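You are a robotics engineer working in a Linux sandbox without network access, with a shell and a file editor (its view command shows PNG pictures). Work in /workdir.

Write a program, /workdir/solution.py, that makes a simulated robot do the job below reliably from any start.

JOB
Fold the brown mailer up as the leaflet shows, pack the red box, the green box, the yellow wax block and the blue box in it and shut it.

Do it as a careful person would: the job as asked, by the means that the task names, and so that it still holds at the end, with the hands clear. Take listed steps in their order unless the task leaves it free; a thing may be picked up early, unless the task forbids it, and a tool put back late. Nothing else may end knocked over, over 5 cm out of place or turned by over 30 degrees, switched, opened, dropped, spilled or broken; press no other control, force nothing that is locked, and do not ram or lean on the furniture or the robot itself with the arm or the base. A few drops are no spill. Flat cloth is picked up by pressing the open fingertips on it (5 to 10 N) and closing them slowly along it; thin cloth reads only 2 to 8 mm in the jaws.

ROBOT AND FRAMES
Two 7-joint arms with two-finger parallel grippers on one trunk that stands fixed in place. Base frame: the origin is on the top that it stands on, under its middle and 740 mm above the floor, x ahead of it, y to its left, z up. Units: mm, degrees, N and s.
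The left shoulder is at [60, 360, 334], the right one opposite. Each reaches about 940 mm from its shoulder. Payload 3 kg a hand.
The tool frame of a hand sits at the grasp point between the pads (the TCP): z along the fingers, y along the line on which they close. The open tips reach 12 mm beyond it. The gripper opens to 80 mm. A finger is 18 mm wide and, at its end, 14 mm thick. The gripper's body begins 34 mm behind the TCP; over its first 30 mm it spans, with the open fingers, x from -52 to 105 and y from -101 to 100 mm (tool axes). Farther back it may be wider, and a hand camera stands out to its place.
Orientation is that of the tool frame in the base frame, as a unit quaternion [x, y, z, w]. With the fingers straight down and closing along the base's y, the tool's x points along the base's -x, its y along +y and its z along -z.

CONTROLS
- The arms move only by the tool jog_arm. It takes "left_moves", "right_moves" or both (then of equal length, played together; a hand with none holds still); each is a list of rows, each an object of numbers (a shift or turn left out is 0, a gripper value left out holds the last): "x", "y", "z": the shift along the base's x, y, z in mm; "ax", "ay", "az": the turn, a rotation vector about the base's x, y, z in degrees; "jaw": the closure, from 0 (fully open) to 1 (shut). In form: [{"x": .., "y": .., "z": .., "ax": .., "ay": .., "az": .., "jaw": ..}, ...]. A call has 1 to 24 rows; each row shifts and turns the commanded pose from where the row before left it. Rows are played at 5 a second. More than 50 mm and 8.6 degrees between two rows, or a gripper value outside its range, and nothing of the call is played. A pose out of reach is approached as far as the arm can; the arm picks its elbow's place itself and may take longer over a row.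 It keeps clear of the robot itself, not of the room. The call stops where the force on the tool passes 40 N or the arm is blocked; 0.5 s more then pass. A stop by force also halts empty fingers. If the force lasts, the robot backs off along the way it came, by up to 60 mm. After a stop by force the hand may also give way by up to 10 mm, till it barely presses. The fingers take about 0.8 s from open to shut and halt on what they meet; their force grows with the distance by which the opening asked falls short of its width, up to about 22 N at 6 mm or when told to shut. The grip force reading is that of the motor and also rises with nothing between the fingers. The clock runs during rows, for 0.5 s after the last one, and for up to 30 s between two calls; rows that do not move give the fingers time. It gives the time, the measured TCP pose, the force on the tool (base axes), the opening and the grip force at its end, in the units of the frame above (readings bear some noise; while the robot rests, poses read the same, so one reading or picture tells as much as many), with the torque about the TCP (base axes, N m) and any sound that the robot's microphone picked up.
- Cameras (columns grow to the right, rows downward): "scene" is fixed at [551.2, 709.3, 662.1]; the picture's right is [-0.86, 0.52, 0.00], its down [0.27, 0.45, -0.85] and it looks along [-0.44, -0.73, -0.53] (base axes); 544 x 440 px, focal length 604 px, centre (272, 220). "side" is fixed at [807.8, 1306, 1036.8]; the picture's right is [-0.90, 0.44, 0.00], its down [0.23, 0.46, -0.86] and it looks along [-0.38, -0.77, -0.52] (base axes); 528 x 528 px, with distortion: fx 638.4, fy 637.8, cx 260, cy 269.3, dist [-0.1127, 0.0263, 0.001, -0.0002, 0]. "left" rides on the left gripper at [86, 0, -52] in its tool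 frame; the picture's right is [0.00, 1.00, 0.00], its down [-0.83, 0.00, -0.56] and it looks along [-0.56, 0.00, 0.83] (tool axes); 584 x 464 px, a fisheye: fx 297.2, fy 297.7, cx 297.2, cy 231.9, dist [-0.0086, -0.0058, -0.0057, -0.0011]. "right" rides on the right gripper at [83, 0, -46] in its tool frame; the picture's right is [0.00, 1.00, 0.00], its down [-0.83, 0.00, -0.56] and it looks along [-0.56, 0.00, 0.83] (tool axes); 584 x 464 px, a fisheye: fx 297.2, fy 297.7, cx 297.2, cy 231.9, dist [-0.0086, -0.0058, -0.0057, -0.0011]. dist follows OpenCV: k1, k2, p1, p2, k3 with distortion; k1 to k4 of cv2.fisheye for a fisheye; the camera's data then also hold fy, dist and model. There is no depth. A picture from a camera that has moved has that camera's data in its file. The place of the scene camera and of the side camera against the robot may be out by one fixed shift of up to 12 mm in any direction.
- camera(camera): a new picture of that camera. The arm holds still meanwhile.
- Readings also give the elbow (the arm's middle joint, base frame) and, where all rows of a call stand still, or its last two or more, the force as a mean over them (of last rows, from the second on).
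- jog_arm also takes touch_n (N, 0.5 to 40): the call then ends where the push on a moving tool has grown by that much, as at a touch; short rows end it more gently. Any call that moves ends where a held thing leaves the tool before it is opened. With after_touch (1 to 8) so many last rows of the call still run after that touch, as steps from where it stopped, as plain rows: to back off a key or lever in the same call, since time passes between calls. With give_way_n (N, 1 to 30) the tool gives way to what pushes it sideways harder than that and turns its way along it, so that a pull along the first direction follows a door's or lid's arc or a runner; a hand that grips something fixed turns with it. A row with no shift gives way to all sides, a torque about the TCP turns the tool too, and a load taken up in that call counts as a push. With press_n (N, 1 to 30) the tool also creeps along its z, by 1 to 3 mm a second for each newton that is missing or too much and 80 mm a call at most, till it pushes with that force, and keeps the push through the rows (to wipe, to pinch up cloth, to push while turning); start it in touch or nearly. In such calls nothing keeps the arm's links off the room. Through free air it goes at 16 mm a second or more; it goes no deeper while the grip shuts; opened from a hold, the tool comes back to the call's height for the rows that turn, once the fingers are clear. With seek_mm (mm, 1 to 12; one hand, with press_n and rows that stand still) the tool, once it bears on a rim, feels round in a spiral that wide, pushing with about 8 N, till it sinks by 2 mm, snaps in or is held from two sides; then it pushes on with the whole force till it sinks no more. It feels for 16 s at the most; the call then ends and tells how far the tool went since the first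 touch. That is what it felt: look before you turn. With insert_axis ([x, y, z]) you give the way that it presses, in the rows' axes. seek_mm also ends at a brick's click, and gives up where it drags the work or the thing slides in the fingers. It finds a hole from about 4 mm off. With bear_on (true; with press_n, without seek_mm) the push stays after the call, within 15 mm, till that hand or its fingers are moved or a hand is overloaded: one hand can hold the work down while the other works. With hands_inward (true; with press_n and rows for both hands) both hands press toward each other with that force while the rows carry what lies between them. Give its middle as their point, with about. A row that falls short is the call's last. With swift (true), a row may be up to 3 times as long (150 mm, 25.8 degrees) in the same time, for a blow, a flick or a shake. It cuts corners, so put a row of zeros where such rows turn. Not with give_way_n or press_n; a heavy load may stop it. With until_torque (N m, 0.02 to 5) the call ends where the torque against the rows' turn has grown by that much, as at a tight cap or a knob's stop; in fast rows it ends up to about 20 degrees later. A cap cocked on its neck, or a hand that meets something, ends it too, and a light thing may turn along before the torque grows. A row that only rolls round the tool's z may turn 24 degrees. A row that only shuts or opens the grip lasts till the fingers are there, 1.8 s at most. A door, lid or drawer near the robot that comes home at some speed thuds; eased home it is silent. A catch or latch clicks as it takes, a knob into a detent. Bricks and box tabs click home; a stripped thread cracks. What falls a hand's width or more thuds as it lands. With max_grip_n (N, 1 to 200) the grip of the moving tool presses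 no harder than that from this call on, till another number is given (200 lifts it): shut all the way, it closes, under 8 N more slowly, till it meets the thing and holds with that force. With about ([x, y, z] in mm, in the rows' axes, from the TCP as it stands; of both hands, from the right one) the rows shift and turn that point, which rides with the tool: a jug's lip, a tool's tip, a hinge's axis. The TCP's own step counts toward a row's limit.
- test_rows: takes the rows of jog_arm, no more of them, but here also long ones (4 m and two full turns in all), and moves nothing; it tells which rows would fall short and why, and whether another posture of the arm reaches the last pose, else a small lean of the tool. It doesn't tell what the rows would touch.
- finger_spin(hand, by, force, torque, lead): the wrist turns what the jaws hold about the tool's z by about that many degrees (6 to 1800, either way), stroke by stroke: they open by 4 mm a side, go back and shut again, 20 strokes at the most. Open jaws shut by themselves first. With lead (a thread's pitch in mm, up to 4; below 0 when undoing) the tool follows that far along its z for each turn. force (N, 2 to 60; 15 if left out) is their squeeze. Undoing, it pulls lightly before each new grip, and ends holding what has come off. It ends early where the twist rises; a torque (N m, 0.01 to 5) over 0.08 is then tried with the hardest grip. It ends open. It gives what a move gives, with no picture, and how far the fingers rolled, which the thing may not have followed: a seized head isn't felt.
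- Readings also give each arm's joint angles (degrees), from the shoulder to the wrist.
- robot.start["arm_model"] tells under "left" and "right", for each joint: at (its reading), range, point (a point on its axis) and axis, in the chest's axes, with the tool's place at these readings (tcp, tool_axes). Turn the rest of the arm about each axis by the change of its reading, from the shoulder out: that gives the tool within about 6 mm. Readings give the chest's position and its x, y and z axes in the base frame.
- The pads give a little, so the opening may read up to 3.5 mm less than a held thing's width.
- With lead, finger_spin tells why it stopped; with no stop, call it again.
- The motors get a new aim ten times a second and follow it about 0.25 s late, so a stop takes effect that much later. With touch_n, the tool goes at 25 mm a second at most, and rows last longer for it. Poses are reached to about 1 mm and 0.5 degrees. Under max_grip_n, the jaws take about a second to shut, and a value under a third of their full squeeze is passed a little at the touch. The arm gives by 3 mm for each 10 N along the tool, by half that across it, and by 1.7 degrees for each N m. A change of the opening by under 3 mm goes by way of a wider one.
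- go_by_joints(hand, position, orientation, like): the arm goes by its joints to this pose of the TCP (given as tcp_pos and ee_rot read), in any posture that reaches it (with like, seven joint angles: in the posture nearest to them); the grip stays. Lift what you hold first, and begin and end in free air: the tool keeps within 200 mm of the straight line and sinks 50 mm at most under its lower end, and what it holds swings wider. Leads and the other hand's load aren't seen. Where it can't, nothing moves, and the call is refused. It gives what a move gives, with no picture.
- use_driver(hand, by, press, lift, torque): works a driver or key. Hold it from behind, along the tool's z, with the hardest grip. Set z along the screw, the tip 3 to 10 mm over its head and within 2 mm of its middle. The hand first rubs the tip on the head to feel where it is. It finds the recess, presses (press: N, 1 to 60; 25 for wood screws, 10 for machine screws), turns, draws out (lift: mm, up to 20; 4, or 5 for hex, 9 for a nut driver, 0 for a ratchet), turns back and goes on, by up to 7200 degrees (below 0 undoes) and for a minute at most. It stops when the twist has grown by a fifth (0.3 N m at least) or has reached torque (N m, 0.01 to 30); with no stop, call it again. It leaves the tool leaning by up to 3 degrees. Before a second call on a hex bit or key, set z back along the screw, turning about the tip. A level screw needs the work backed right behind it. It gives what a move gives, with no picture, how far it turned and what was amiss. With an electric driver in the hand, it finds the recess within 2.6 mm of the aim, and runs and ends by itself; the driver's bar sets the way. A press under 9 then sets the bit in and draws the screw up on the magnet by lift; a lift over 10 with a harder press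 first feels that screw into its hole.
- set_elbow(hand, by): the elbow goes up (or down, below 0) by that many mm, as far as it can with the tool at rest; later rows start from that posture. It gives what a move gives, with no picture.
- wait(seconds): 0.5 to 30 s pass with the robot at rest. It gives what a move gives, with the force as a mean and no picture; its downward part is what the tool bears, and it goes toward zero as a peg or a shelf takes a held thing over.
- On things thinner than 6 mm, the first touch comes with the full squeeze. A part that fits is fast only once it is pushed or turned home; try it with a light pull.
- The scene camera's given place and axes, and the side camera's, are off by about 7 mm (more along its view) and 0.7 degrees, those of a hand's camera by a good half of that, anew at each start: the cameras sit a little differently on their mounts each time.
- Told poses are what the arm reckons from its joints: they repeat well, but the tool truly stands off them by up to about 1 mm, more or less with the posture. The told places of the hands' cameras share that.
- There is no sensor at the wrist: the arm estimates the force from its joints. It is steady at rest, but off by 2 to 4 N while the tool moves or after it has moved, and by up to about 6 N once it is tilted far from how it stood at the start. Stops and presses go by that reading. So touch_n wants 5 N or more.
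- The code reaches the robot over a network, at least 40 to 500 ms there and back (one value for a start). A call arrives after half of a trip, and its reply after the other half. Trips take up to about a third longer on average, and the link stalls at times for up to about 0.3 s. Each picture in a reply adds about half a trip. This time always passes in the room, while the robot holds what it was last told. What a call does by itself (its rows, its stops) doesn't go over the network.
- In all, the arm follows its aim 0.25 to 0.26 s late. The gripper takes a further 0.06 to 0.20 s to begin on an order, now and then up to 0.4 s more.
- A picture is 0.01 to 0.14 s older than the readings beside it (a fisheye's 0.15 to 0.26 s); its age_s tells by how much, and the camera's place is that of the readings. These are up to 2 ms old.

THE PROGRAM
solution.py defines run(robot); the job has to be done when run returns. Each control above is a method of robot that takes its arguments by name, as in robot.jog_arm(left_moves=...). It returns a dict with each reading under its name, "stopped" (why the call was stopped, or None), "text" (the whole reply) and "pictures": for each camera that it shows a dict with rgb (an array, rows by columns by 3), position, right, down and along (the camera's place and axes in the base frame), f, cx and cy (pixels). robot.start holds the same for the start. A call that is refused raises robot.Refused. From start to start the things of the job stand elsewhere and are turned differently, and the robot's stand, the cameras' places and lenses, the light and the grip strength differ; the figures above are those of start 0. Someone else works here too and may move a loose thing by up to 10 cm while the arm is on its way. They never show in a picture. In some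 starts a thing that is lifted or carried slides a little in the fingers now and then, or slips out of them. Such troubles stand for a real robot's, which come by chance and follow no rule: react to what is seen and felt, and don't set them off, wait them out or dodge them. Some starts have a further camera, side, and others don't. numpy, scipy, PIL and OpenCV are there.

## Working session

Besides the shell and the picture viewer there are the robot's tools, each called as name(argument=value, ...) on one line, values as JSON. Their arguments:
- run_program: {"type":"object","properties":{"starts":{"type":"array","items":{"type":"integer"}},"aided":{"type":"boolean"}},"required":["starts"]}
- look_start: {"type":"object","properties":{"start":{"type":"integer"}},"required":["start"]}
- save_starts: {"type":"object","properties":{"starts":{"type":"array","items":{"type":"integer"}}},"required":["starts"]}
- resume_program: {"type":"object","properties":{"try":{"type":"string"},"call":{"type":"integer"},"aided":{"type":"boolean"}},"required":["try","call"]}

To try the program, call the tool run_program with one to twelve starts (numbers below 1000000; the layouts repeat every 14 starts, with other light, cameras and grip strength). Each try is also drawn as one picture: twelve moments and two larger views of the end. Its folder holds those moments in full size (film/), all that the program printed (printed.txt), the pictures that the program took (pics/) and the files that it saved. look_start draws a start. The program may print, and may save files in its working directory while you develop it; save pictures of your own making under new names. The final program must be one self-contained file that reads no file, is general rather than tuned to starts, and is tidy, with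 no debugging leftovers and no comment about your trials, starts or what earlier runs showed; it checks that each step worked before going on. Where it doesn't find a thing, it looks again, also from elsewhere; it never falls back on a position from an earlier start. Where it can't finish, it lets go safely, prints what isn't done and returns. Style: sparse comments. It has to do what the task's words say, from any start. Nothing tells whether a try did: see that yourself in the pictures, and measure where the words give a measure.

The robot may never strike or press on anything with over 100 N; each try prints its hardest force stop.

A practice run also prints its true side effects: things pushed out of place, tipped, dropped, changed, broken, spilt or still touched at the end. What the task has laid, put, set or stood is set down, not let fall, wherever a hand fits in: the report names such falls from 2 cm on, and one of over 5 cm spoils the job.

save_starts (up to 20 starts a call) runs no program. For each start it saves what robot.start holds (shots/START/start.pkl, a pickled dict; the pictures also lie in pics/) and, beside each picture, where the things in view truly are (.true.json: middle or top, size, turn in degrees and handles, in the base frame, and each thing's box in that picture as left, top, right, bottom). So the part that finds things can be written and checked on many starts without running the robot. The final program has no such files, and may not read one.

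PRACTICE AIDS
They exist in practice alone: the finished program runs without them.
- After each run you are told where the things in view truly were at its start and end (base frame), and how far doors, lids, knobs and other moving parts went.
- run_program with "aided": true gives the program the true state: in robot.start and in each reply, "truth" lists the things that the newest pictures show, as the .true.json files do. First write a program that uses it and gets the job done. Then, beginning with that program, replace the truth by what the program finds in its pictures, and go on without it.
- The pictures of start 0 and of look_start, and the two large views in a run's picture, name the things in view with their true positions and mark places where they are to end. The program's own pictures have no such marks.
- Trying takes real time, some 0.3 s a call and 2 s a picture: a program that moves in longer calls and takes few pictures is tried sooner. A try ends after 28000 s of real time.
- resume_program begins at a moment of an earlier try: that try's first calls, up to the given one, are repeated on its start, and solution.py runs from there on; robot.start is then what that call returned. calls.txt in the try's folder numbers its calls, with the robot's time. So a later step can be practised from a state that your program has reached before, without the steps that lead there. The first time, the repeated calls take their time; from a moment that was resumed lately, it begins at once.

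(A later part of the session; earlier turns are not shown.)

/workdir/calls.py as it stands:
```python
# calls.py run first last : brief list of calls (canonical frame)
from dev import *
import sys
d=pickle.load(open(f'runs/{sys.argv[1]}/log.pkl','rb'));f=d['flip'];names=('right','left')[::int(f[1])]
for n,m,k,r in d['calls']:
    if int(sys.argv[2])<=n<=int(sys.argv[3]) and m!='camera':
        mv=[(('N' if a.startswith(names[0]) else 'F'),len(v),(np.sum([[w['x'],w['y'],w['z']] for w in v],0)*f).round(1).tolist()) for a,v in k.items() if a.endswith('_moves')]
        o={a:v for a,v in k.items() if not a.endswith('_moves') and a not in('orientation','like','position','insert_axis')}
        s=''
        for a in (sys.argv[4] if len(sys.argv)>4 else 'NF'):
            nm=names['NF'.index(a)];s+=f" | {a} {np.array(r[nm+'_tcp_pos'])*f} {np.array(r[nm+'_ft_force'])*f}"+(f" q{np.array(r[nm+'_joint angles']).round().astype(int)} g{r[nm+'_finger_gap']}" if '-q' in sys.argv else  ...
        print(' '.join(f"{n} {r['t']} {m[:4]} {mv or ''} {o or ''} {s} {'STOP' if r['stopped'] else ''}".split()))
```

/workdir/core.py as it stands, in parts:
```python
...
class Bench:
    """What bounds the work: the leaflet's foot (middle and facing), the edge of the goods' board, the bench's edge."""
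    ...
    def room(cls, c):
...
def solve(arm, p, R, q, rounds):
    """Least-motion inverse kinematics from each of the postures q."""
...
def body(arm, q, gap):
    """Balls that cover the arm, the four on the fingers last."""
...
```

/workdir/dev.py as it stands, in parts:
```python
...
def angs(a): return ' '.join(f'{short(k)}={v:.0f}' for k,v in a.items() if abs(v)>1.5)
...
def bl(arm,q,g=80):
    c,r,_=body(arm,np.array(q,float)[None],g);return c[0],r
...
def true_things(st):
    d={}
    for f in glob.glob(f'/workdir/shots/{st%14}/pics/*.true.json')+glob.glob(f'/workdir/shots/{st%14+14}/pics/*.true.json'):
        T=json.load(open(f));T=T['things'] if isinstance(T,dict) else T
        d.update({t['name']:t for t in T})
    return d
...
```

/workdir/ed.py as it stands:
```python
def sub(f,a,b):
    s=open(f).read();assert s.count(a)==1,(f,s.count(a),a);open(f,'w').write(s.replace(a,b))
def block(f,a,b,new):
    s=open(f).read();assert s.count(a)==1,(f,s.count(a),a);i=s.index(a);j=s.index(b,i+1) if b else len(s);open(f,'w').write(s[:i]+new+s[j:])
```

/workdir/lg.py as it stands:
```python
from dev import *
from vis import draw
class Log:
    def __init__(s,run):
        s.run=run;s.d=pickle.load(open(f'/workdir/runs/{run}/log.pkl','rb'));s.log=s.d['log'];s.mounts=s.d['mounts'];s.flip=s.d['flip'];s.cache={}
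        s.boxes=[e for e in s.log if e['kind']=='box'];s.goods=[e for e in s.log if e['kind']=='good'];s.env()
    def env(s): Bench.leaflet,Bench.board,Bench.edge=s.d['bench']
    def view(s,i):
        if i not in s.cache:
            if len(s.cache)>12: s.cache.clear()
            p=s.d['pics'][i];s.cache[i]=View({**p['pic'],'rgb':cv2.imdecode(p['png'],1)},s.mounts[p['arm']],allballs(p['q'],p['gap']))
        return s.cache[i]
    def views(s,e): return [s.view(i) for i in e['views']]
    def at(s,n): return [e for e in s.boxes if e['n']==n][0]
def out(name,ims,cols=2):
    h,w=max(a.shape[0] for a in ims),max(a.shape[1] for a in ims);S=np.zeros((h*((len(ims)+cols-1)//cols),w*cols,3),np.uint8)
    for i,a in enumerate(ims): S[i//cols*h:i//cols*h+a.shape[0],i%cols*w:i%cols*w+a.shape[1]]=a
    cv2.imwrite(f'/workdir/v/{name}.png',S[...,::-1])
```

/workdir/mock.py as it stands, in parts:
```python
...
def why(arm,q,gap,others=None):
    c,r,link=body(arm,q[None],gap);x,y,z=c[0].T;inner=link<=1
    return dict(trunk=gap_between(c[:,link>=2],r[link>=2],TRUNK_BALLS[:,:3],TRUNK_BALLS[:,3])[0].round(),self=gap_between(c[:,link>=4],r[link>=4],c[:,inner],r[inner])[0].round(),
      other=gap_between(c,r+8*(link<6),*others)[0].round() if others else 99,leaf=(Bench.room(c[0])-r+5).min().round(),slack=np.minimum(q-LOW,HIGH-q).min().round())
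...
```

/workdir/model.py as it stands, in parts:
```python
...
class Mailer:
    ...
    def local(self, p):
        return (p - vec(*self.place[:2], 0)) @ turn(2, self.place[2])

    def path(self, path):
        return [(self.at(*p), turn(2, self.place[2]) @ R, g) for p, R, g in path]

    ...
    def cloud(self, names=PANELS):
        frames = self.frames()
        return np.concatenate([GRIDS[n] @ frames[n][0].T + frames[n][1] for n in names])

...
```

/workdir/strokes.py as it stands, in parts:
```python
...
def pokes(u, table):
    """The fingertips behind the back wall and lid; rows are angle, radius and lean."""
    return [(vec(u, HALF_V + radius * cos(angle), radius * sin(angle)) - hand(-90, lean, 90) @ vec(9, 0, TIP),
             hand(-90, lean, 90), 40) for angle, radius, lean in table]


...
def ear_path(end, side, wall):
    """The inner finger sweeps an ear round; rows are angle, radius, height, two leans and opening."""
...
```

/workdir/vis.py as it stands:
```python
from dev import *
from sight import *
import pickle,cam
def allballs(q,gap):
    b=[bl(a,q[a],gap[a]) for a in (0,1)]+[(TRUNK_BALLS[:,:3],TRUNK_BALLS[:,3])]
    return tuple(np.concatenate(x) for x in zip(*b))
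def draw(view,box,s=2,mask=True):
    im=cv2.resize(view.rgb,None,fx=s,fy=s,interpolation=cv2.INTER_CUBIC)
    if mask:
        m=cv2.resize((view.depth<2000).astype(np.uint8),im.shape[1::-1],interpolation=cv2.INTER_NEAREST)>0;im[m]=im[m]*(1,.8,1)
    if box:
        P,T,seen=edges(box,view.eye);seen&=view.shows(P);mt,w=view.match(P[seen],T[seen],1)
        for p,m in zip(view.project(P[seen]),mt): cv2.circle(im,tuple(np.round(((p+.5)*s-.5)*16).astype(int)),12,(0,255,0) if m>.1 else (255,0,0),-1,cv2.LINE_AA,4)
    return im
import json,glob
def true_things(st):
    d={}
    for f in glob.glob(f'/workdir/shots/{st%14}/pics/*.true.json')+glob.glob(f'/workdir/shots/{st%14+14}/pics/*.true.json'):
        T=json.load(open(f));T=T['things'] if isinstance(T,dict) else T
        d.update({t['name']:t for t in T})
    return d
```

run_program(starts=[2,6,4,12], aided=true)

```text
start 2: the program ran to its end; ended at 556 s after 317 calls; force stops 0; side effects: mailer on the floor; picture: runs/066_start2/film.png
truly, at the start (base frame, mm): brown mailer middle [174.0, -150.0, 2.0], turned 71.0 degrees; red box middle [69.0, 198.0, 22.0], turned 80.0 degrees; brown mailer inside top [170.0, -148.0, 3.0], turned 71.0 degrees; green box middle [2.0, 210.0, 22.0], turned 80.0 degrees; yellow wax block middle [199.0, 175.0, 21.0], turned 80.0 degrees; blue box middle [135.0, 187.0, 21.0], turned 80.0 degrees; brown mailer right front ear middle [305.0, -59.0, 2.0], turned to -0.0 degrees (shut 90.0, open 0.0); brown mailer front wall middle [264.0, -181.0, 2.0], turned to 0.0 degrees (shut 90.0, open 0.0); brown mailer right wall top middle [230.0, 11.0, 2.0], turned to 0.0 degrees (shut 90.0, open 0.0); brown mailer right inner wall middle [241.0, 43.0,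 2.0], turned to 0.0 degrees (shut 90.0, open 0.0); brown mailer right outer wall middle [218.0, -22.0, 2.0], turned to 0.0 degrees (shut 90.0, open 0.0)
truly, at the end (base frame, mm): brown mailer middle [268.0, -168.0, -639.0], turned 108.0 degrees; red box middle [69.0, 198.0, 22.0], turned 80.0 degrees; brown mailer inside top [264.0, -170.0, -638.0], turned 108.0 degrees; green box middle [2.0, 210.0, 22.0], turned 80.0 degrees; yellow wax block middle [199.0, 175.0, 21.0], turned 80.0 degrees; blue box middle [135.0, 187.0, 21.0], turned 80.0 degrees
truly, parts that move: brown mailer right front ear turns from 90 (shut) to 0 (open) degrees: -0 at the start, -20.3 to 142.9 on the way, 82.3 at the end; brown mailer front wall turns from 90 (shut) to 0 (open) degrees: 0 at the start, 0 to 143.6 on the way, 85.4 at the end; brown mailer right wall top turns from 90 (shut) to 0 (open) degrees: 0 at the start, -0.3 to 14.1 on the way, 0.7 at the end; brown mailer right inner wall turns from 90 (shut) to 0 (open) degrees: 0 at the start, -0.3 to 13.3 on the way, 0.8 at the end; brown mailer right outer wall turns from 90 (shut) to 0 (open) degrees: 0 at the start, -0.4 to 90.4 on the way, 43.8 at the end; brown mailer left front ear turns from 90 (shut) to 0 (open) degrees: -0 at the start, -19.1 to 143.4 on the way, 89.5 at the end; brown mailer left outer wall turns from 90 (shut) to 0 (open) degrees: 0 at the start, 0 to 90.6 on the way, 89.6 at the end; brown mailer back wall turns from 90 (shut) to 0 (open) degrees: -0 at the start, -0.2 to 136.8 on the way, 84.9 at the end
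While rolling a side wall in, the mailer has moved; trying again.
Stopped: the right arm finds no free way. Not done: rolling a side wall in, turning the mailer for packing, packing the red box, packing the green box, packing the yellow wax block, packing the blue box, bending the tuck flap, bending the wings in, shutting the lid.

start 6: the program ran to its end; ended at 1066 s after 547 calls; force stops 1, the hardest at 50 N; side effects: none; picture: runs/066_start6/film.png
truly, at the start (base frame, mm): brown mailer middle [192.0, -155.0, 2.0], turned 100.0 degrees; red box middle [73.0, 173.0, 22.0], turned 96.0 degrees; brown mailer inside top [188.0, -156.0, 3.0], turned 100.0 degrees; green box middle [6.0, 166.0, 22.0], turned 96.0 degrees; yellow wax block middle [204.0, 187.0, 21.0], turned 96.0 degrees; blue box middle [140.0, 181.0, 21.0], turned 96.0 degrees
truly, at the end (base frame, mm): brown mailer middle [170.0, -49.0, 2.0], turned -81.0 degrees; red box middle [162.0, 13.0, 13.0], turned 9.0 degrees; brown mailer inside top [174.0, -49.0, 3.0], turned -81.0 degrees; green box middle [171.0, -22.0, 13.0], turned 9.0 degrees; yellow wax block middle [173.0, -59.0, 12.0], turned 9.0 degrees; blue box middle [178.0, -96.0, 12.0], turned 10.0 degrees; brown mailer left lid wing middle [207.0, 71.0, 128.0], turned to 26.4 degrees (shut 90.0, open 0.0); brown mailer tuck flap middle [212.0, -43.0, 207.0], turned to 48.9 degrees (shut 90.0, open 0.0); brown mailer lid middle [235.0, -39.0, 127.0], turned to 5.8 degrees (shut 90.0, open 0.0); brown mailer left wall top middle [154.0, 49.0, 65.0], turned to 80.2 degrees (shut 90.0, open 0.0); order board middle [110.0, 177.0, 6.0], turned 96.0 degrees; brown mailer right lid wing middle [245.0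, -153.0, 128.0], turned to 21.5 degrees (shut 90.0, open 0.0); brown mailer left outer wall middle [154.0, 53.0, 33.0], turned to 89.6 degrees (shut 90.0, open 0.0)
truly, parts that move: brown mailer left front ear turns from 90 (shut) to 0 (open) degrees: -0 at the start, -18.9 to 141.3 on the way, 89.5 at the end; brown mailer front wall turns from 90 (shut) to 0 (open) degrees: 0 at the start, 0 to 143.6 on the way, 86.3 at the end; brown mailer left outer wall turns from 90 (shut) to 0 (open) degrees: 0 at the start, 0 to 90.5 on the way, 89.6 at the end; brown mailer left wall top turns from 90 (shut) to 0 (open) degrees: 0 at the start, 0 to 97.6 on the way, 80.2 at the end; brown mailer left inner wall turns from 90 (shut) to 0 (open) degrees: 0 at the start, 0 to 113.7 on the way, 99 at the end; brown mailer right front ear turns from 90 (shut) to 0 (open) degrees: -0 at the start, -20.3 to 142.6 on the way, 89.6 at the end; brown mailer right outer wall turns from 90 (shut) to 0 (open) degrees: 0 at the start, 0 to 90.4 on the way, 89.7 at the end; brown mailer back wall turns from 90 (shut) to 0 (open) degrees: -0 at the start, -0.2 to 137.2 on the way, 86.1 at the end
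While bending the wings in, the arms stopped in row 3 (right hand): the force on the tool passed its limit at 50 N (the readings are from after the stop); the commanded pose is now the measured one; trying again.
While bending the wings in, the right arm finds no free way; trying again.
While bending the wings in, the right arm finds no free way; trying again.
Stopped: the right arm finds no free way. Not done: bending the wings in, shutting the lid.

start 4: the program ran to its end; ended at 265 s after 150 calls; force stops 0; side effects: none; picture: runs/066_start4/film.png
truly, at the start (base frame, mm): brown mailer middle [50.0, 169.0, 2.0], turned -84.0 degrees; red box middle [141.0, -206.0, 22.0], turned -87.0 degrees; brown mailer inside top [54.0, 170.0, 3.0], turned -84.0 degrees; green box middle [209.0, -203.0, 22.0], turned -87.0 degrees; yellow wax block middle [10.0, -212.0, 21.0], turned -87.0 degrees; blue box middle [74.0, -209.0, 21.0], turned -87.0 degrees; mailer leaflet middle [522.0, 81.0, 133.0], turned -79.0 degrees; yellow cloth middle [338.0, -612.0, 13.0], its own corners [[389.0, -664.0, 5.0], [432.0, -559.0, 1.0], [262.0, -519.0, 1.0], [246.0, -716.0, 1.0]], 40% lying open; teal t-shirt middle [426.0, -388.0, 35.0], its own corners (two of the hem, then the upper outer ends) [[431.0, -307.0, 2.0], [449.0, -383.0, 1.0], [328.0, -404.0, 1.0], [499.0, -327.0, 3.0]], the middle of its top edge [374.0, -480.0, 2.0], 17% lying open; red towel middle [125.0, -609.0, 19.0], its own corners [[29.0, -660.0, 18.0], [54.0, -528.0, 3.0], [64.0, -531.0, 18.0], [149.0, -681.0, 41.0]], 29% lying open; brown mailer right lid wing middle [252.0, 75.0, 2.0], turned to 0.0 degrees (shut 90.0, open 0.0); brown mailer tuck flap middle [329.0, 199.0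, 2.0], turned to -0.0 degrees (shut 90.0, open 0.0)
truly, at the end (base frame, mm): brown mailer middle [70.0, 120.0, 2.0], turned -85.0 degrees; red box middle [141.0, -206.0, 22.0], turned -87.0 degrees; brown mailer inside top [74.0, 121.0, 3.0], turned -85.0 degrees; green box middle [209.0, -203.0, 22.0], turned -87.0 degrees; yellow wax block middle [10.0, -212.0, 21.0], turned -87.0 degrees; blue box middle [74.0, -209.0, 21.0], turned -87.0 degrees; teal t-shirt middle [426.0, -388.0, 35.0], its own corners (two of the hem, then the upper outer ends) [[431.0, -307.0, 2.0], [449.0, -383.0, 1.0], [328.0, -404.0, 1.0], [499.0, -327.0, 3.0]], the middle of its top edge [374.0, -480.0, 2.0], 17% lying open; brown mailer left lid wing middle [243.0, 251.0, 42.0], turned to 0.1 degrees (shut 90.0, open 0.0); order board middle [104.0, -207.0, 6.0], turned -87.0 degrees
truly, parts that move: brown mailer right lid wing turns from 90 (shut) to 0 (open) degrees: 0 at the start, 0 to 0.1 on the way, 0.1 at the end; brown mailer tuck flap turns from 90 (shut) to 0 (open) degrees: -0 at the start, -0 to 5.1 on the way, 1.1 at the end; brown mailer lid turns from 90 (shut) to 0 (open) degrees: 0 at the start, 0 to 31.9 on the way, 10.8 at the end; brown mailer left lid wing turns from 90 (shut) to 0 (open) degrees: 0 at the start, 0 to 0.1 on the way, 0.1 at the end; brown mailer back wall turns from 90 (shut) to 0 (open) degrees: -0 at the start, -0 to 39.3 on the way, 13.3 at the end; brown mailer right back ear turns from 90 (shut) to 0 (open) degrees: 0 at the start, 0 to 0.1 on the way, 0.1 at the end; brown mailer left back ear turns from 90 (shut) to 0 (open) degrees: 0 at the start, 0 to 0.1 on the way, 0.1 at the end; brown mailer right outer wall turns from 90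 (shut) to 0 (open) degrees: 0 at the start, 0 to 0.3 on the way, 0.2 at the end
While raising the back wall, there is no room to work on the mailer; trying again.
While raising the back wall, there is no room to work on the mailer; trying again.
While raising the back wall, there is no room to work on the mailer; trying again.
Stopped: there is no room to work on the mailer. Not done: raising the back wall, raising the front wall, folding a pair of ears in, raising a side wall, rolling a side wall in, turning the mailer for packing, packing the red box, packing the green box, packing the yellow wax block, packing the blue box, bending the tuck flap, bending the wings in, shutting the lid.

start 12: the program ran to its end; ended at 426 s after 245 calls; force stops 0; side effects: none; picture: runs/066_start12/film.png
truly, at the start (base frame, mm): brown mailer middle [42.0, 193.0, 2.0], turned -92.0 degrees; red box middle [151.0, -174.0, 22.0], turned -81.0 degrees; brown mailer inside top [46.0, 193.0, 3.0], turned -92.0 degrees; green box middle [218.0, -163.0, 22.0], turned -81.0 degrees; yellow wax block middle [21.0, -195.0, 21.0], turned -81.0 degrees; blue box middle [85.0, -184.0, 21.0], turned -81.0 degrees; mailer leaflet middle [506.0, 105.0, 133.0], turned -105.0 degrees; teal t-shirt middle [426.0, -388.0, 35.0], its own corners (two of the hem, then the upper outer ends) [[431.0, -307.0, 2.0], [449.0, -383.0, 1.0], [328.0, -404.0, 1.0], [499.0, -327.0, 3.0]], the middle of its top edge [374.0, -480.0, 2.0], 17% lying open; brown mailer tuck flap middle [322.0, 183.0, 2.0], turned to -0.0 degrees (shut 90.0, open 0.0); yellow cloth middle [338.0, -612.0, 13.0], its own corners [[389.0, -664.0, 5.0], [432.0, -559.0, 1.0], [262.0, -519.0, 1.0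], [246.0, -716.0, 1.0]], 40% lying open
truly, at the end (base frame, mm): brown mailer middle [115.0, 159.0, 2.0], turned -91.0 degrees; red box middle [151.0, -174.0, 22.0], turned -81.0 degrees; brown mailer inside top [119.0, 159.0, 3.0], turned -91.0 degrees; green box middle [218.0, -163.0, 22.0], turned -81.0 degrees; yellow wax block middle [21.0, -195.0, 21.0], turned -81.0 degrees; blue box middle [85.0, -184.0, 21.0], turned -81.0 degrees; brown mailer tuck flap middle [297.0, 155.0, 177.0], turned to -0.2 degrees (shut 90.0, open 0.0); brown mailer lid middle [238.0, 156.0, 109.0], turned to -24.3 degrees (shut 90.0, open 0.0); brown mailer left lid wing middle [241.0, 272.0, 110.0], turned to 0.1 degrees (shut 90.0, open 0.0); brown mailer right lid wing middle [235.0, 41.0, 110.0], turned to 0.1 degrees (shut 90.0, open 0.0); mailer leaflet middle [528.0, 99.0, 133.0], turned -104.0 degrees; brown mailer back wall middle [188.0, 157.0, 32.0], turned to 73.3 degrees (shut 90.0, open 0.0); brown mailer left back ear middle [191.0, 286.0, 30.0], turned to -1.0 degrees (shut 90.0, open 0.0); brown mailer right back ear middle [184.0, 29.0, 30.0], turned to -1.0 degrees (shut 90.0, open 0.0); brown mailer left outer wall middle [118.0, 294.0, 2.0], turned to 0.0 degrees (shut 90.0, open 0.0); brown mailer left wall top middle [119.0, 329.0, 2.0], turned to 0.0 degrees (shut 90.0, open 0.0)
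truly, parts that move: brown mailer tuck flap turns from 90 (shut) to 0 (open) degrees: -0 at the start, -6.3 to 5.1 on the way, -0.2 at the end; brown mailer right lid wing turns from 90 (shut) to 0 (open) degrees: 0 at the start, 0 to 0.1 on the way, 0.1 at the end; brown mailer lid turns from 90 (shut) to 0 (open) degrees: 0 at the start, -52.1 to 30.8 on the way, -24.3 at the end; brown mailer left lid wing turns from 90 (shut) to 0 (open) degrees: 0 at the start, 0 to 0.1 on the way, 0.1 at the end; brown mailer back wall turns from 90 (shut) to 0 (open) degrees: -0 at the start, -0 to 136.9 on the way, 73.3 at the end; brown mailer right back ear turns from 90 (shut) to 0 (open) degrees: 0 at the start, -4.4 to 0.1 on the way, -1 at the end; brown mailer left back ear turns from 90 (shut) to 0 (open) degrees: 0 at the start, -4.4 to 0.1 on the way, -1 at the end; brown mailer right outer wall turns from 90 (shut) to 0 (open) degrees: 0 at the start, 0 to 0.1 on the way, 0 at the end
While raising the back wall, there is no room to work on the mailer; trying again.
While raising the back wall, the right arm fell short; trying again.
While withdrawing, the right arm fell short.
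While raising the back wall, the right arm fell short; trying again.
While withdrawing, the right arm fell short.
While raising the front wall, the right arm fell short; trying again.
Stopped: the left arm finds no free way. Not done: raising the front wall, folding a pair of ears in, raising a side wall, rolling a side wall in, turning the mailer for packing, packing the red box, packing the green box, packing the yellow wax block, packing the blue box, bending the tuck flap, bending the wings in, shutting the lid.
```

```bash
cd /workdir; n() { grep -v "^    good" runs/$1/notes.txt | tr -s ' ' | sed 's/np.float64//g' | cut -c1-170; }; n 066_start2 | grep -v "^ [NF] " | tail -22; echo; n 066_start6 | sed -n '/rolling/,$p' | grep -v "packing\|/pack" | head -40
```

```text
#207 t390 unpinch/steer/bring/present [291. -61. 126.] 
#215 t400 pinch/steer/bring [291. -61. 126.] 
#221 t406 steer/bring/present/ears [291. -60. 126.] 
#225 t420 held [291. -60. 126.] fe-=143
#230 t424 ears [291. -60. 126.] fe-=84
#236 t442 held [288. -60. 124.] be-=134 wing-=75
#241 t445 ears [291. -60. 126.] be-=77 wing-=42
== raising a side wall 241
#255 t478 held [289. -58. 126.] tilt1 back=66 fe-=90 outer-=90 rim-=8 inner-=7
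#261 t481 side_wall [291. -60. 126.] fe-=84 outer-=49 rim-=1 inner-=1
== rolling a side wall in 261
#268 t490 steer/bring/present/first_roll [ 260. -105. 112.] back=68
#277 t504 unpinch/first_roll [ 259. -104. 111.] fe-=92 be-=97 outer-=90 rim-=43 inner-=12
#285 t512 approach/first_roll [ 259. -103. 111.] fe-=90
#290 t518 first_roll [ 259. -103. 111.] wing+=2 be-=90 wing-=40
 ! 294 jog_arm ['the right forearm leant on something, up to 4 N', 'heard: click, click']
#302 t536 check_roll/first_roll [268. -96. 104.] lid=-4 tuck=-14 rim-=79 inner-=100
== rolling a side wall in 302
#309 t548 pinch/steer/bring [ 382. -152. 150.] tilt22 back=86 lid=35 outer+=44 wing+=13
WITHDRAW the mailer has moved
 ! 313 jog_arm ['heard: thud, thud']
WITHDRAW None

== rolling a side wall in 248
#257 t570 unpinch/first_roll [ 260. -104. 112.] fe-=90 be-=97 outer-=90 rim-=44 inner-=12
#265 t579 approach/first_roll [ 260. -104. 112.] 
#270 t586 first_roll [ 260. -104. 112.] be-=90
 ! 274 jog_arm ['heard: click, click']
#282 t608 check_roll/first_roll [271. -96. 105.] back=86 lid=-4 wing+=3 rim-=80 inner-=99
== rolling a side wall in 282
#290 t623 pinch/steer/bring [271. -96. 105.] outer+=44
#297 t634 unpinch/steer/bring/second_roll [ 264. -105. 88.] 
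#306 t647 approach/second_roll [ 264. -105. 88.] 
#313 t656 approach/roll_up/second_roll [ 264. -105. 88.] 
#320 t668 second_roll [ 264. -108. 88.] fe+=90 be+=90 outer+=90 rim+=43 inner+=11
 ! 325 jog_arm ['heard: click, click']
#332 t689 check_roll/second_roll [ 264. -116. 88.] lid=-2 rim+=75 inner+=104
#339 t724 pinch/steer/bring [ 264. -116. 88.] 
#346 t738 unpinch/steer/bring/turn_round [235. -31. -80.] 
== bending the tuck flap 443
#450 t902 approach/bend_tuck [235. -30. -80.] 
#454 t916 held [235. -30. -80.] lid=-7 tuck=59
 N [ -1.1 62.4 215.7] err [0.1 1.1 4. ] F [ 0. -1.8 13.1] q [ 48 -16 14 160 -85 31 36] gap 2.6
 F [-782. -29.9 189.8] err [ 0. -0.1 0. ] F [2.3 0.3 0.3] q [-86 -15 -2 160 -1 36 3] gap 79.7
#459 t921 bend_tuck [235. -30. -80.] lid=-4 tuck=30
#466 t930 approach/bend_tuck [235. -30. -80.] 
#469 t945 held [236. -30. -80.] tuck=104
 N [ 0.1 -14. 130.1] err [-0.6 -0.2 0.9] F [-1.5 0.3 4.8] q [ 35 -7 27 164 -56 15 16] gap 0.0
 F [-782. -29.9 189.8] err [ 0. -0.1 0. ] F [1. 0.2 1.9] q [-86 -15 -2 160 -1 36 3] gap 79.7
#474 t950 bend_tuck [236. -30. -80.] tuck=61
== bending the wings in 474
#481 t960 approach/wings_in [236. -30. -80.] 
#488 t970 approach/wings_in [236. -30. -80.] 
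 ! 491 jog_arm ['stopped in row 3 (right hand): force at 50 N']
WITHDRAW the arms stopped in row 3 (right hand): the force on the tool passed its limit at 50 N (the readings are from after the stop); the commanded pose is now the meas
#503 t1002 find_mailer [170. -49. -81.] lid=6 tuck=49 wing+=22 wing-=26
WITHDRAW the right arm finds no free way
#521 t1026 find_mailer [170. -49. -81.] 
WITHDRAW the right arm finds no free way
#539 t1052 find_mailer [170. -49. -81.] 
WITHDRAW None
```

```bash
cd /workdir && cat > n.sh <<'E'
grep -v "^    good" /workdir/runs/$1/notes.txt | tr -s ' ' | sed 's/np.float64//g; s/out of reach, approached as far as the arm can//' | cut -c1-170
E
chmod +x n.sh; ./n.sh 066_start4 | head -18; echo; ./n.sh 066_start12 | sed -n '4,42p'
```

```text
== surveying the bench 0
#10 t16 survey [ 50. 169. -84.] 
 saw NONE
#16 t34 survey [ 50. -169. -96.] 
 saw [-6.3 1. -0.3] be-=-3 outer-=-3 [450.89, 0.74] 13.8s
bench ((418.0), (-56.0), (-10.757967088390005)) ((138.22031838925497), (-0.048159169386747275)) 700.0 [ 50.7 -168. -96.2] [-0.5 -4.6 -6. 0.2 0.1 -0.4] [-4.4 -2.1 0.2 -0.3
== raising the back wall 39
#44 t98 approach/drag/bring [ 50. -169. -96.] 
#52 t110 drag/bring/start_lid/back_wall [ 74. -122. -95.] 
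#57 t113 approach/drag/bring [ 74. -122. -95.] 
#65 t120 drag/bring/start_lid/back_wall [ 72. -119. -95.] 
#70 t127 approach/hold/start_lid [ 72. -119. -95.] 
#88 t174 held [ 70. -120. -95.] back=39 lid=32 tuck=5
 N [ 1.3 177.3 213.5] err [-0.9 -1.2 -1.3] F [ 0.9 -1. -1.1] q [ 43 -25 -2 162 18 61 35] gap 48.0
 F [ 1.2 36.6 16.9] err [-1.3 -1. 0. ] F [-3.4 0.4 18.7] q [ 43 35 33 134 -38 22 103] gap 80.0
#93 t176 start_lid/back_wall [ 70. -121. -95.] back=13 lid=11 tuck=1
WITHDRAW there is no room to work on the mailer
#105 t200 find_mailer [ 70. -120. -95.] 

#17 t35 survey [ 42. -193. -88.] 
 saw [ 4.5 -6.1 0.2] [447.06, 0.85] 14.1s
bench ((416.0), (-136.0), (14.715071650597777)) ((120.26420395741799), (-0.1597525955301592)) 700.0 [ 42.2 -193.4 -88. ] [-2.8 1.3 -1.4 -0.2 0.6 0.3] [ 0.5 -0.4 11.7 0. 0
== raising the back wall 40
WITHDRAW there is no room to work on the mailer
#52 t109 find_mailer [ 42. -193. -88.] 
#63 t125 approach/drag/bring [ 42. -193. -88.] 
#71 t137 drag/bring/start_lid/back_wall [ 92. -153. -87.] 
#76 t140 approach/drag/bring [ 92. -153. -87.] 
#84 t147 drag/bring/start_lid/back_wall [ 85. -156. -87.] 
#89 t154 approach/hold/start_lid [ 85. -156. -87.] 
#106 t199 held [ 84. -158. -87.] back=42 lid=29 tuck=5
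 N [ 0. 177.8 214. ] err [-1. -0.1 -0.9] F [ 1.1 -0.9 0.2] q [ 37 -22 2 159 16 64 26] gap 48.0
 F [ 2.2 36.7 16.6] err [-1.3 -1.2 0.1] F [-2.2 3.1 18.6] q [ 80 31 3 130 13 20 73] gap 80.0
#111 t201 start_lid/back_wall [ 84. -158. -87.] back=14 lid=9 tuck=1
#122 t222 drag/bring/back_wall [ 133. -161. -86.] back=16
 !refused 123 go_by_joints it found no way there; nothing moved [ 99. 163. 104.] [ 83. 19. 3. 132. -8. 29. 97.]
 ! 125 jog_arm ["right hand : row 1 (row 1: the arm would meet the robot's body; short by 5.0 mm and 1.0 degrees)"]
#129 t226 approach/hold/back_wall [ 133. -161. -86.] 
 ! 130 jog_arm ["right hand : row 1 (row 1: the arm would meet the robot's body; short by 27.0 mm and 1.0 degrees)"]
WITHDRAW the right arm fell short
 ! 135 jog_arm ['right hand : row 3 (row 3: the arm would meet the other arm; short by 21.0 mm and 0.0 degrees)']
#143 t245 find_mailer [ 133. -161. -86.] 
#154 t263 approach/drag/bring [ 133. -161. -86.] 
#162 t271 drag/bring/back_wall [ 138. -161. -86.] 
 !refused 163 go_by_joints it found no way there; nothing moved [104. 163. 104.] [ 82. 19. 3. 132. -8. 29. 96.]
 ! 165 jog_arm ["right hand : row 2 (row 2: the arm would meet the robot's body; short by 5.0 mm and 1.0 degrees)"]
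#169 t275 approach/hold/back_wall [ 138. -161. -86.] 
 ! 170 jog_arm ["right hand : row 1 (row 1: the arm would meet the robot's body; short by 26.0 mm and 0.0 degrees)"]
WITHDRAW the right arm fell short
 ! 175 jog_arm ['right hand : row 3 (row 3: the arm would meet the other arm; short by 22.0 mm and 0.0 degrees)']
#183 t295 find_mailer [ 138. -161. -86.] 
#194 t315 approach/drag/bring [ 138. -161. -86.] 
#202 t322 drag/bring/back_wall [ 138. -158. -86.] 
#207 t326 approach/hold/back_wall [ 138. -158. -86.] 
 ! 214 jog_arm ['left hand : row 5 (row 5: the arm would meet the other arm; short by 9.0 mm and 1.0 degrees)', 'the right wrist leant on something, up to 8 N']
 ! 215 wait ['the right wrist leant on something, up to 8 N']
#216 t351 held [ 137. -159. -87.] back=78 lid=30 tuck=-6
 N [-24.7 50.3 207.8] err [-0.2 -0.2 0.1] F [11.4 -4.3 1.3] q [ 30 -2 8 149 30 92 17] gap 39.8
```

```bash
cd /workdir; ./n.sh 066_start12 | sed -n '43,62p'; python3 calls.py 066_start2 295 306 NF -q | cut -c1-230;  python3 calls.py 066_start6 489 493 NF -q | cut -c1-260; ./n.sh 066_start2 | grep -A2 "^#236"
```

```text
 F [ 1.4 -34.6 16. ] err [-0.4 -0.8 -0.2] F [ 2.8 5.2 18. ] q [ 79 32 5 130 -16 19 102] gap 80.0
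 ! 217 jog_arm ['the right wrist leant on something, up to 7 N']
#220 t376 held [ 134. -159. -86.] back=137 lid=-52 tuck=0 be+=-4 be-=-4
 N [-26.3 42.6 38.9] err [3.4 1.5 2.1] F [15. -1.9 11.9] q [ 34 24 8 148 33 64 8] gap 39.8
 F [ 1.9 -37.5 16.1] err [-3.3 -1.5 -0.1] F [-6.1 4.2 19. ] q [ 79 32 5 130 -16 19 103] gap 80.0
#226 t382 back_wall [ 134. -159. -86.] back=74 lid=-24 be+=-1 be-=-1
== raising the front wall 226
#235 t413 pinch/steer/bring [ 134. -159. -86.] 
 ! 236 jog_arm ['right hand : row 10 (row 10: the arm would meet the other arm; short by 7.0 mm and 0.0 degrees)']
WITHDRAW the right arm fell short
WITHDRAW None
295 531.1 jog_ [('N', 3, [0.0, 0.0, 0.0])] {'max_grip_n': 200} | N [ 296.8 -188.3 43.5] [0.5 1.6 0.1] q[ 32 9 5 163 -26 26 -140] g59.7 | F [180.3 11.1 147.1] [ 0.4 -0.4 0.4] q[ 73 -8 -4 160 29 31 -26] g79.7
296 532.3 jog_ [('N', 3, [0.0, 0.0, 70.0])] | N [ 294.5 -188.3 112.9] [1.2 2.3 0.7] q[ 33 -7 8 165 -16 40 -149] g59.7 | F [180.3 11.1 147.1] [1.1 0.6 0.9] q[ 73 -8 -4 160 29 31 -26] g79.7
297 533.0 jog_ [('F', 1, [-18.7, -7.2, 0.0])] | N [ 294.9 -188.1 112.7] [-0.2 1.8 1. ] q[ 33 -7 8 164 -16 40 -148] g59.7 | F [161.7 4.3 146.9] [1.7 0.5 0.7] q[ 74 -8 -2 160 30 30 -24] g79.7
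298 535.0 jog_ [('F', 3, [0.0, 0.0, 70.0])] | N [ 294.8 -188.1 112.7] [0.2 1.1 1.4] q[ 33 -7 8 164 -16 40 -148] g59.7 | F [161.6 4.1 217.2] [ 1.2 -0.3 1. ] q[ 70 -20 -1 159 22 43 -16] g79.7
299 536.1 wait {'seconds': 0.5} | N [ 294.8 -188.1 112.7] [0.2 1. 1.5] q[ 33 -7 8 164 -16 40 -148] g59.7 | F [161.6 4.2 217.1] [ 0.6 -0.5 1. ] q[ 70 -20 -1 159 22 43 -16] g79.7
303 543.8 go_b {'hand': 'right'} | N [ 370.1 -520.5 300.3] [-0.4 -0.1 0.2] q[ -29 -25 -2 148 8 71 -149] g59.7 | F [161.6 4.1 217.1] [ 0.2 -0.9 0.3] q[ 70 -20 -1 159 22 43 -16] g79.7
304 545.9 go_b {'hand': 'left'} | N [ 370.4 -520.3 300.4] [ 0.9 -0.2 -0.8] q[ -29 -25 -2 148 8 71 -149] g59.7 | F [ 342.4 -124.5 126.3] [-7.1 1.6 35.2] q[ 54 22 5 121 7 43 -24] g79.7
305 546.8 jog_ [('F', 1, [0.0, -0.0, 0.0])] | N [ 370.4 -520.1 300.3] [ 0.9 -0.1 -0.4] q[ -29 -25 -2 148 8 71 -149] g59.7 | F [ 342.1 -124.4 125.4] [-5.4 1.1 33.6] q[ 54 22 5 121 7 42 -25] g59.7
306 547.9 wait {'seconds': 0.5} | N [ 370.4 -520.1 300.3] [ 0.5 -0.7 -0.6] q[ -29 -25 -2 148 8 71 -149] g59.7 | F [ 342.2 -124.2 124.9] [-5.9 1.7 32.3] q[ 54 22 5 121 7 42 -25] g59.7
489 978.6 jog_ [('N', 24, [-52.0, 36.9, -48.5]), ('F', 24, [-36.3, -52.5, -48.5])] | N [ 300. -139.3 162.2] [ 0.1 -3. -0.1] q[ 0 -34 60 172 82 28 -59] g2.6 | F [259.4 94.4 161.8] [1.6 2.4 1.1] q[ 4 -41 75 171 81 27 -20] g2.6
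490 984.8 jog_ [('N', 24, [-76.7, 3.2, -43.9]), ('F', 24, [-71.0, -29.2, -43.9])] | N [ 225.2 -135.2 121.4] [ 0.2 -0.3 13.3] q[ 0 -18 46 169 63 50 -105] g46.2 | F [190.1 65.2 119.7] [4.6 0.3 7.2] q[ 6 -18 60 168 90 40 -91] g44.9
491 986.2 jog_ [('N', 4, [-9.7, -1.7, -26.8]), ('F', 4, [-9.7, -1.7, -26.8])] | N [ 224. -136.3 120.9] [-0.5 -5.4 11.5] q[ 1 -19 47 171 66 48 -107] g44.4 | F [188.1 65.2 117.1] [-0.4 1.5 4.4] q[ 7 -18 61 169 93 38 -92] g58.5 STOP
492 987.3 jog_ [('N', 1, [0.0, 0.0, 0.0])] {'max_grip_n': 200} | N [ 224.3 -136.5 120.1] [-1.7 -3.2 9.4] q[ 1 -19 46 170 65 48 -107] g60.5 | F [188.7 65.3 117. ] [-1.6 5. 7.7] q[ 7 -18 61 169 93 38 -93] g46.2
493 988.9 jog_ [('N', 4, [0.0, 0.0, 110.0])] | N [ 223.7 -136.1 228.6] [-0.6 -1.1 -0.7] q[ 5 -45 35 169 54 74 -94] g60.5 | F [189.1 63.8 117. ] [ 1. -0.4 8.3] q[ 7 -17 61 168 92 38 -92] g45.4
#236 t442 held [288. -60. 124.] be-=134 wing-=75
 N [-106.6 31.9 41.7] err [-0.3 -0.3 -0.2] F [ 2.1 -2. -0.5] q [ -46 34 60 158 -65 26 -141] gap 59.8
 F [ 70.2 -66.3 49.7] err [-0.6 -0.2 -0.2] F [-0.5 3.3 0.1] q [ 37 17 17 158 16 -2 -17] gap 2.7
```

View /workdir/runs/066_start12/film.png

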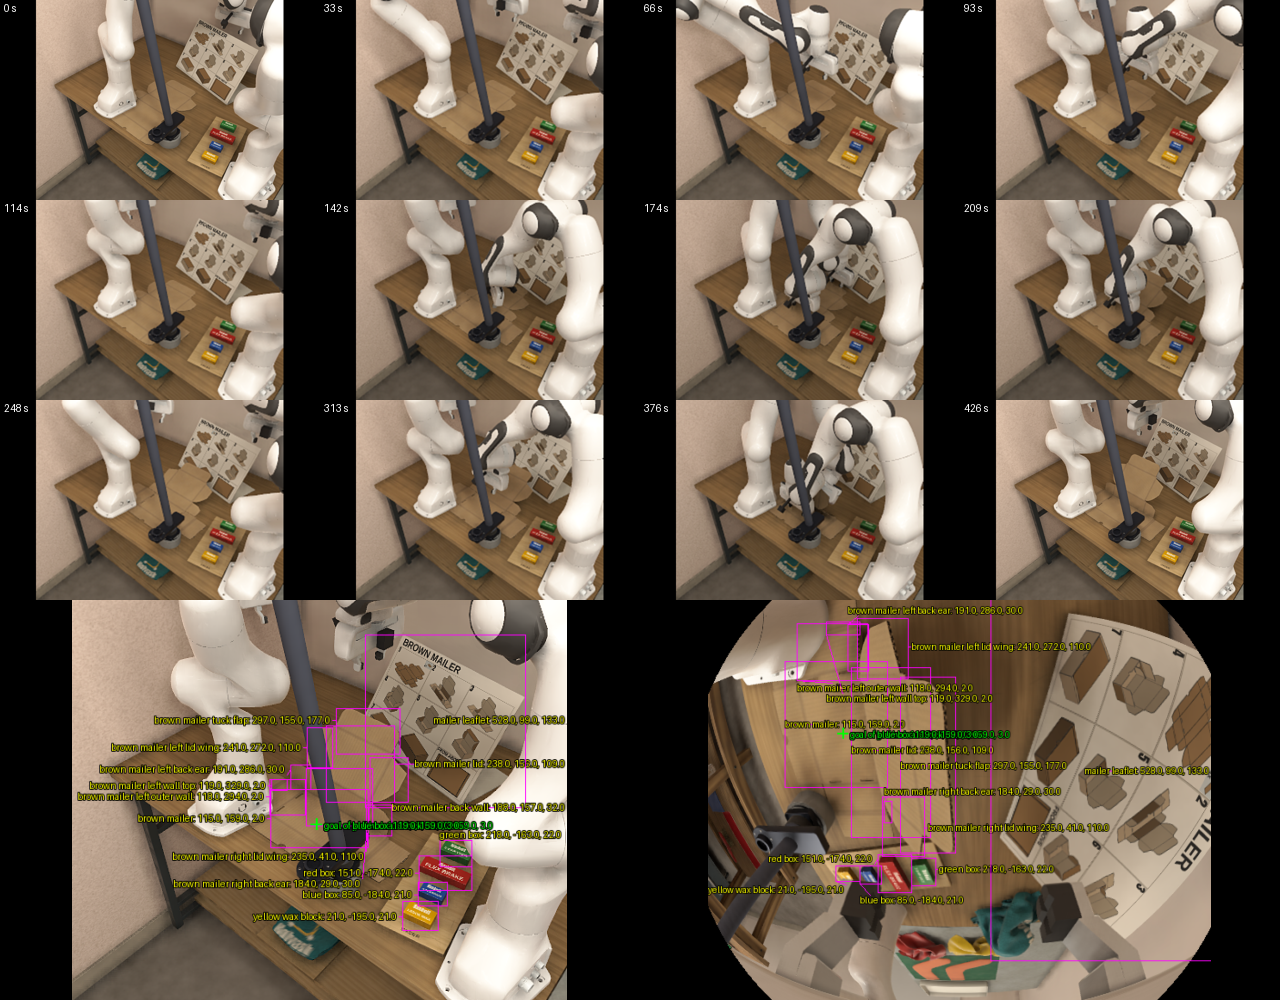

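```bash
cd /workdir
cat > t.py <<'E'
from mock import *
from lg import Log
L=Log('066_start12');box=Mailer(137,-159,-86.5)
q=vec(30,-2,8,149,30,92,17)
for p,R,g in box.path(pokes(-25,BACK_PUSH)):
    q=solve(0,p,R,q[None],20)[0][0];c,r,link=body(0,q[None],g);d=Bench.room(c[0])-r;k=d.argmin();print(q.round(),round(d[k]),link[k],c[0][k].round(),r[k])
for q in ([83,19,3,132,-8,29,97],[79,32,5,130,-16,19,102],[82,32,0,129,-8,18,80]): print(why(1,vec(*q),80))
for n,m,k,r in L.d['calls']:
    if n in (125,130,135,170,208,209,236): q=vec(*r['right_joint angles']);print(n,q.round(),r['right_tcp_pos'],{k:int(v) for k,v in why(1,q,80,bl(0,r['left_joint angles'])).items()})
print(true_things(12)['mailer leaflet'])
L=Log('066_start2');box=L.at(230)['true'];print(angs(box.angles));T=cKDTree(box.cloud([('wing',-1)]))
q=[vec(*r['right_joint angles']) for n,m,k,r in L.d['calls'] if n==232][0]
for p,R,g in box.path(ear_path('back',-1,box.angles['back']))[:10]:
    q=solve(0,p,R,q[None],20)[0][0];c,r,link=body(0,q[None],g);d=T.query(c[0])[0]-r;k=d.argmin();print(q.round(),round(d[k]),link[k],BALLS[min(k,len(BALLS)-1)][1:4],box.local(c[0][k]).round(),d[link<6].min().round())
E
python3 t.py | sed 's/np.float64//g' | tr -s ' '
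```

```text
[ 29. 1. 7. 145. 28. 94. 17.] 107 3 [ 266. -215. 553.] 57.0
[ 27. 7. 5. 138. 25. 95. 17.] 81 5 [ 479. -113. 313.] 46.0
[ 28. 17. 5. 138. 25. 86. 13.] 41 5 [ 476. -113. 238.] 46.0
[ 28. 25. 5. 136. 26. 79. 11.] 13 5 [ 474. -113. 188.] 46.0
[ 29. 29. 6. 136. 26. 75. 10.] 3 5 [ 467. -114. 162.] 46.0
[ 29. 29. 6. 137. 26. 73. 10.] 7 5 [ 461. -114. 160.] 46.0
[ 30. 25. 7. 141. 28. 70. 10.] 31 5 [ 441. -115. 175.] 46.0
[ 30. 24. 8. 144. 29. 69. 10.] 47 5 [ 422. -116. 176.] 46.0
[ 31. 24. 9. 147. 31. 66. 9.] 59 5 [ 404. -118. 172.] 46.0
[ 32. 25. 10. 148. 33. 63. 8.] 65 5 [ 388. -119. 160.] 46.0
{'trunk': (5.0), 'self': (182.0), 'other': 99, 'leaf': (35.0), 'slack': (22.0)}
{'trunk': (5.0), 'self': (182.0), 'other': 99, 'leaf': (35.0), 'slack': (17.0)}
{'trunk': (3.0), 'self': (186.0), 'other': 99, 'leaf': (35.0), 'slack': (39.0)}
125 [ 81. 19. 4. 132. -6. 30. 94.] [109.8, 163.3, 104.5] {'trunk': 13, 'self': 183, 'other': 11, 'leaf': 35, 'slack': 26}
130 [ 81. 19. 4. 132. -6. 30. 94.] [109.8, 163.3, 104.5] {'trunk': 13, 'self': 183, 'other': 11, 'leaf': 35, 'slack': 26}
135 [ 80. 11. 5. 132. -4. 38. 92.] [109.3, 163.2, 166.4] {'trunk': 19, 'self': 184, 'other': 12, 'leaf': 35, 'slack': 27}
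170 [ 81. 19. 4. 132. -7. 30. 94.] [110.3, 163.0, 103.6] {'trunk': 12, 'self': 183, 'other': 12, 'leaf': 35, 'slack': 25}
208 [ 79. 31. 5. 130. -16. 19. 103.] [103.9, 160.8, 19.1] {'trunk': 4, 'self': 182, 'other': 32, 'leaf': 35, 'slack': 16}
209 [ 79. 32. 5. 130. -16. 19. 103.] [104.0, 160.9, 16.4] {'trunk': 2, 'self': 182, 'other': 33, 'leaf': 35, 'slack': 16}
236 [ 52. 13. 22. 120. -7. 49. -187.] [221.7, 192.7, 224.3] {'trunk': 117, 'self': 198, 'other': 22, 'leaf': 35, 'slack': 22}
{'name': 'mailer leaflet', 'centre': [506.0, 105.0, 133.0], 'size': [420.0, 193.0, 265.0], 'yaw': -105.0, 'tilt': 0, 'foot_top_z': [0.0, 265.0], 'box': [-22, 8, 510, 346]}
front=86 back=70 tuck=-14 fe+=83 be+=81 outer+=48 fe-=84
[ -74. 41. 75. 156. -41. 50. -169.] 36 6 [ 0. -44.4 -56. ] [-158. 53. 138.] 89.0
[ -67. 41. 62. 157. -49. 43. -168.] 1 6 [ 0. -62.2 -56. ] [-142. 76. 99.] 60.0
[ -65. 41. 62. 159. -49. 41. -165.] -4 6 [ 0. -44.4 -56. ] [-136. 78. 93.] 43.0
[ -63. 42. 62. 157. -48. 42. -164.] 8 6 [ 0. -44.4 -56. ] [-135. 66. 93.] 51.0
[ -61. 42. 61. 157. -54. 34. -162.] 22 6 [-34. 0. -60.] [-176. 84. 92.] 55.0
[ -56. 39. 58. 157. -62. 24. -155.] 23 6 [-34. 0. -60.] [-164. 66. 93.] 49.0
[ -49. 34. 57. 157. -67. 21. -145.] 22 6 [-34. 0. -60.] [-144. 56. 101.] 47.0
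[ -46. 32. 57. 157. -68. 21. -141.] 24 6 [-34. 0. -60.] [-131. 52. 102.] 43.0
[ -45. 32. 57. 157. -69. 21. -139.] 20 6 [-34. 0. -60.] [-125. 56. 102.] 42.0
[ -45. 33. 60. 158. -64. 25. -141.] 15 6 [-34. 0. -60.] [-115. 61. 104.] 45.0
```

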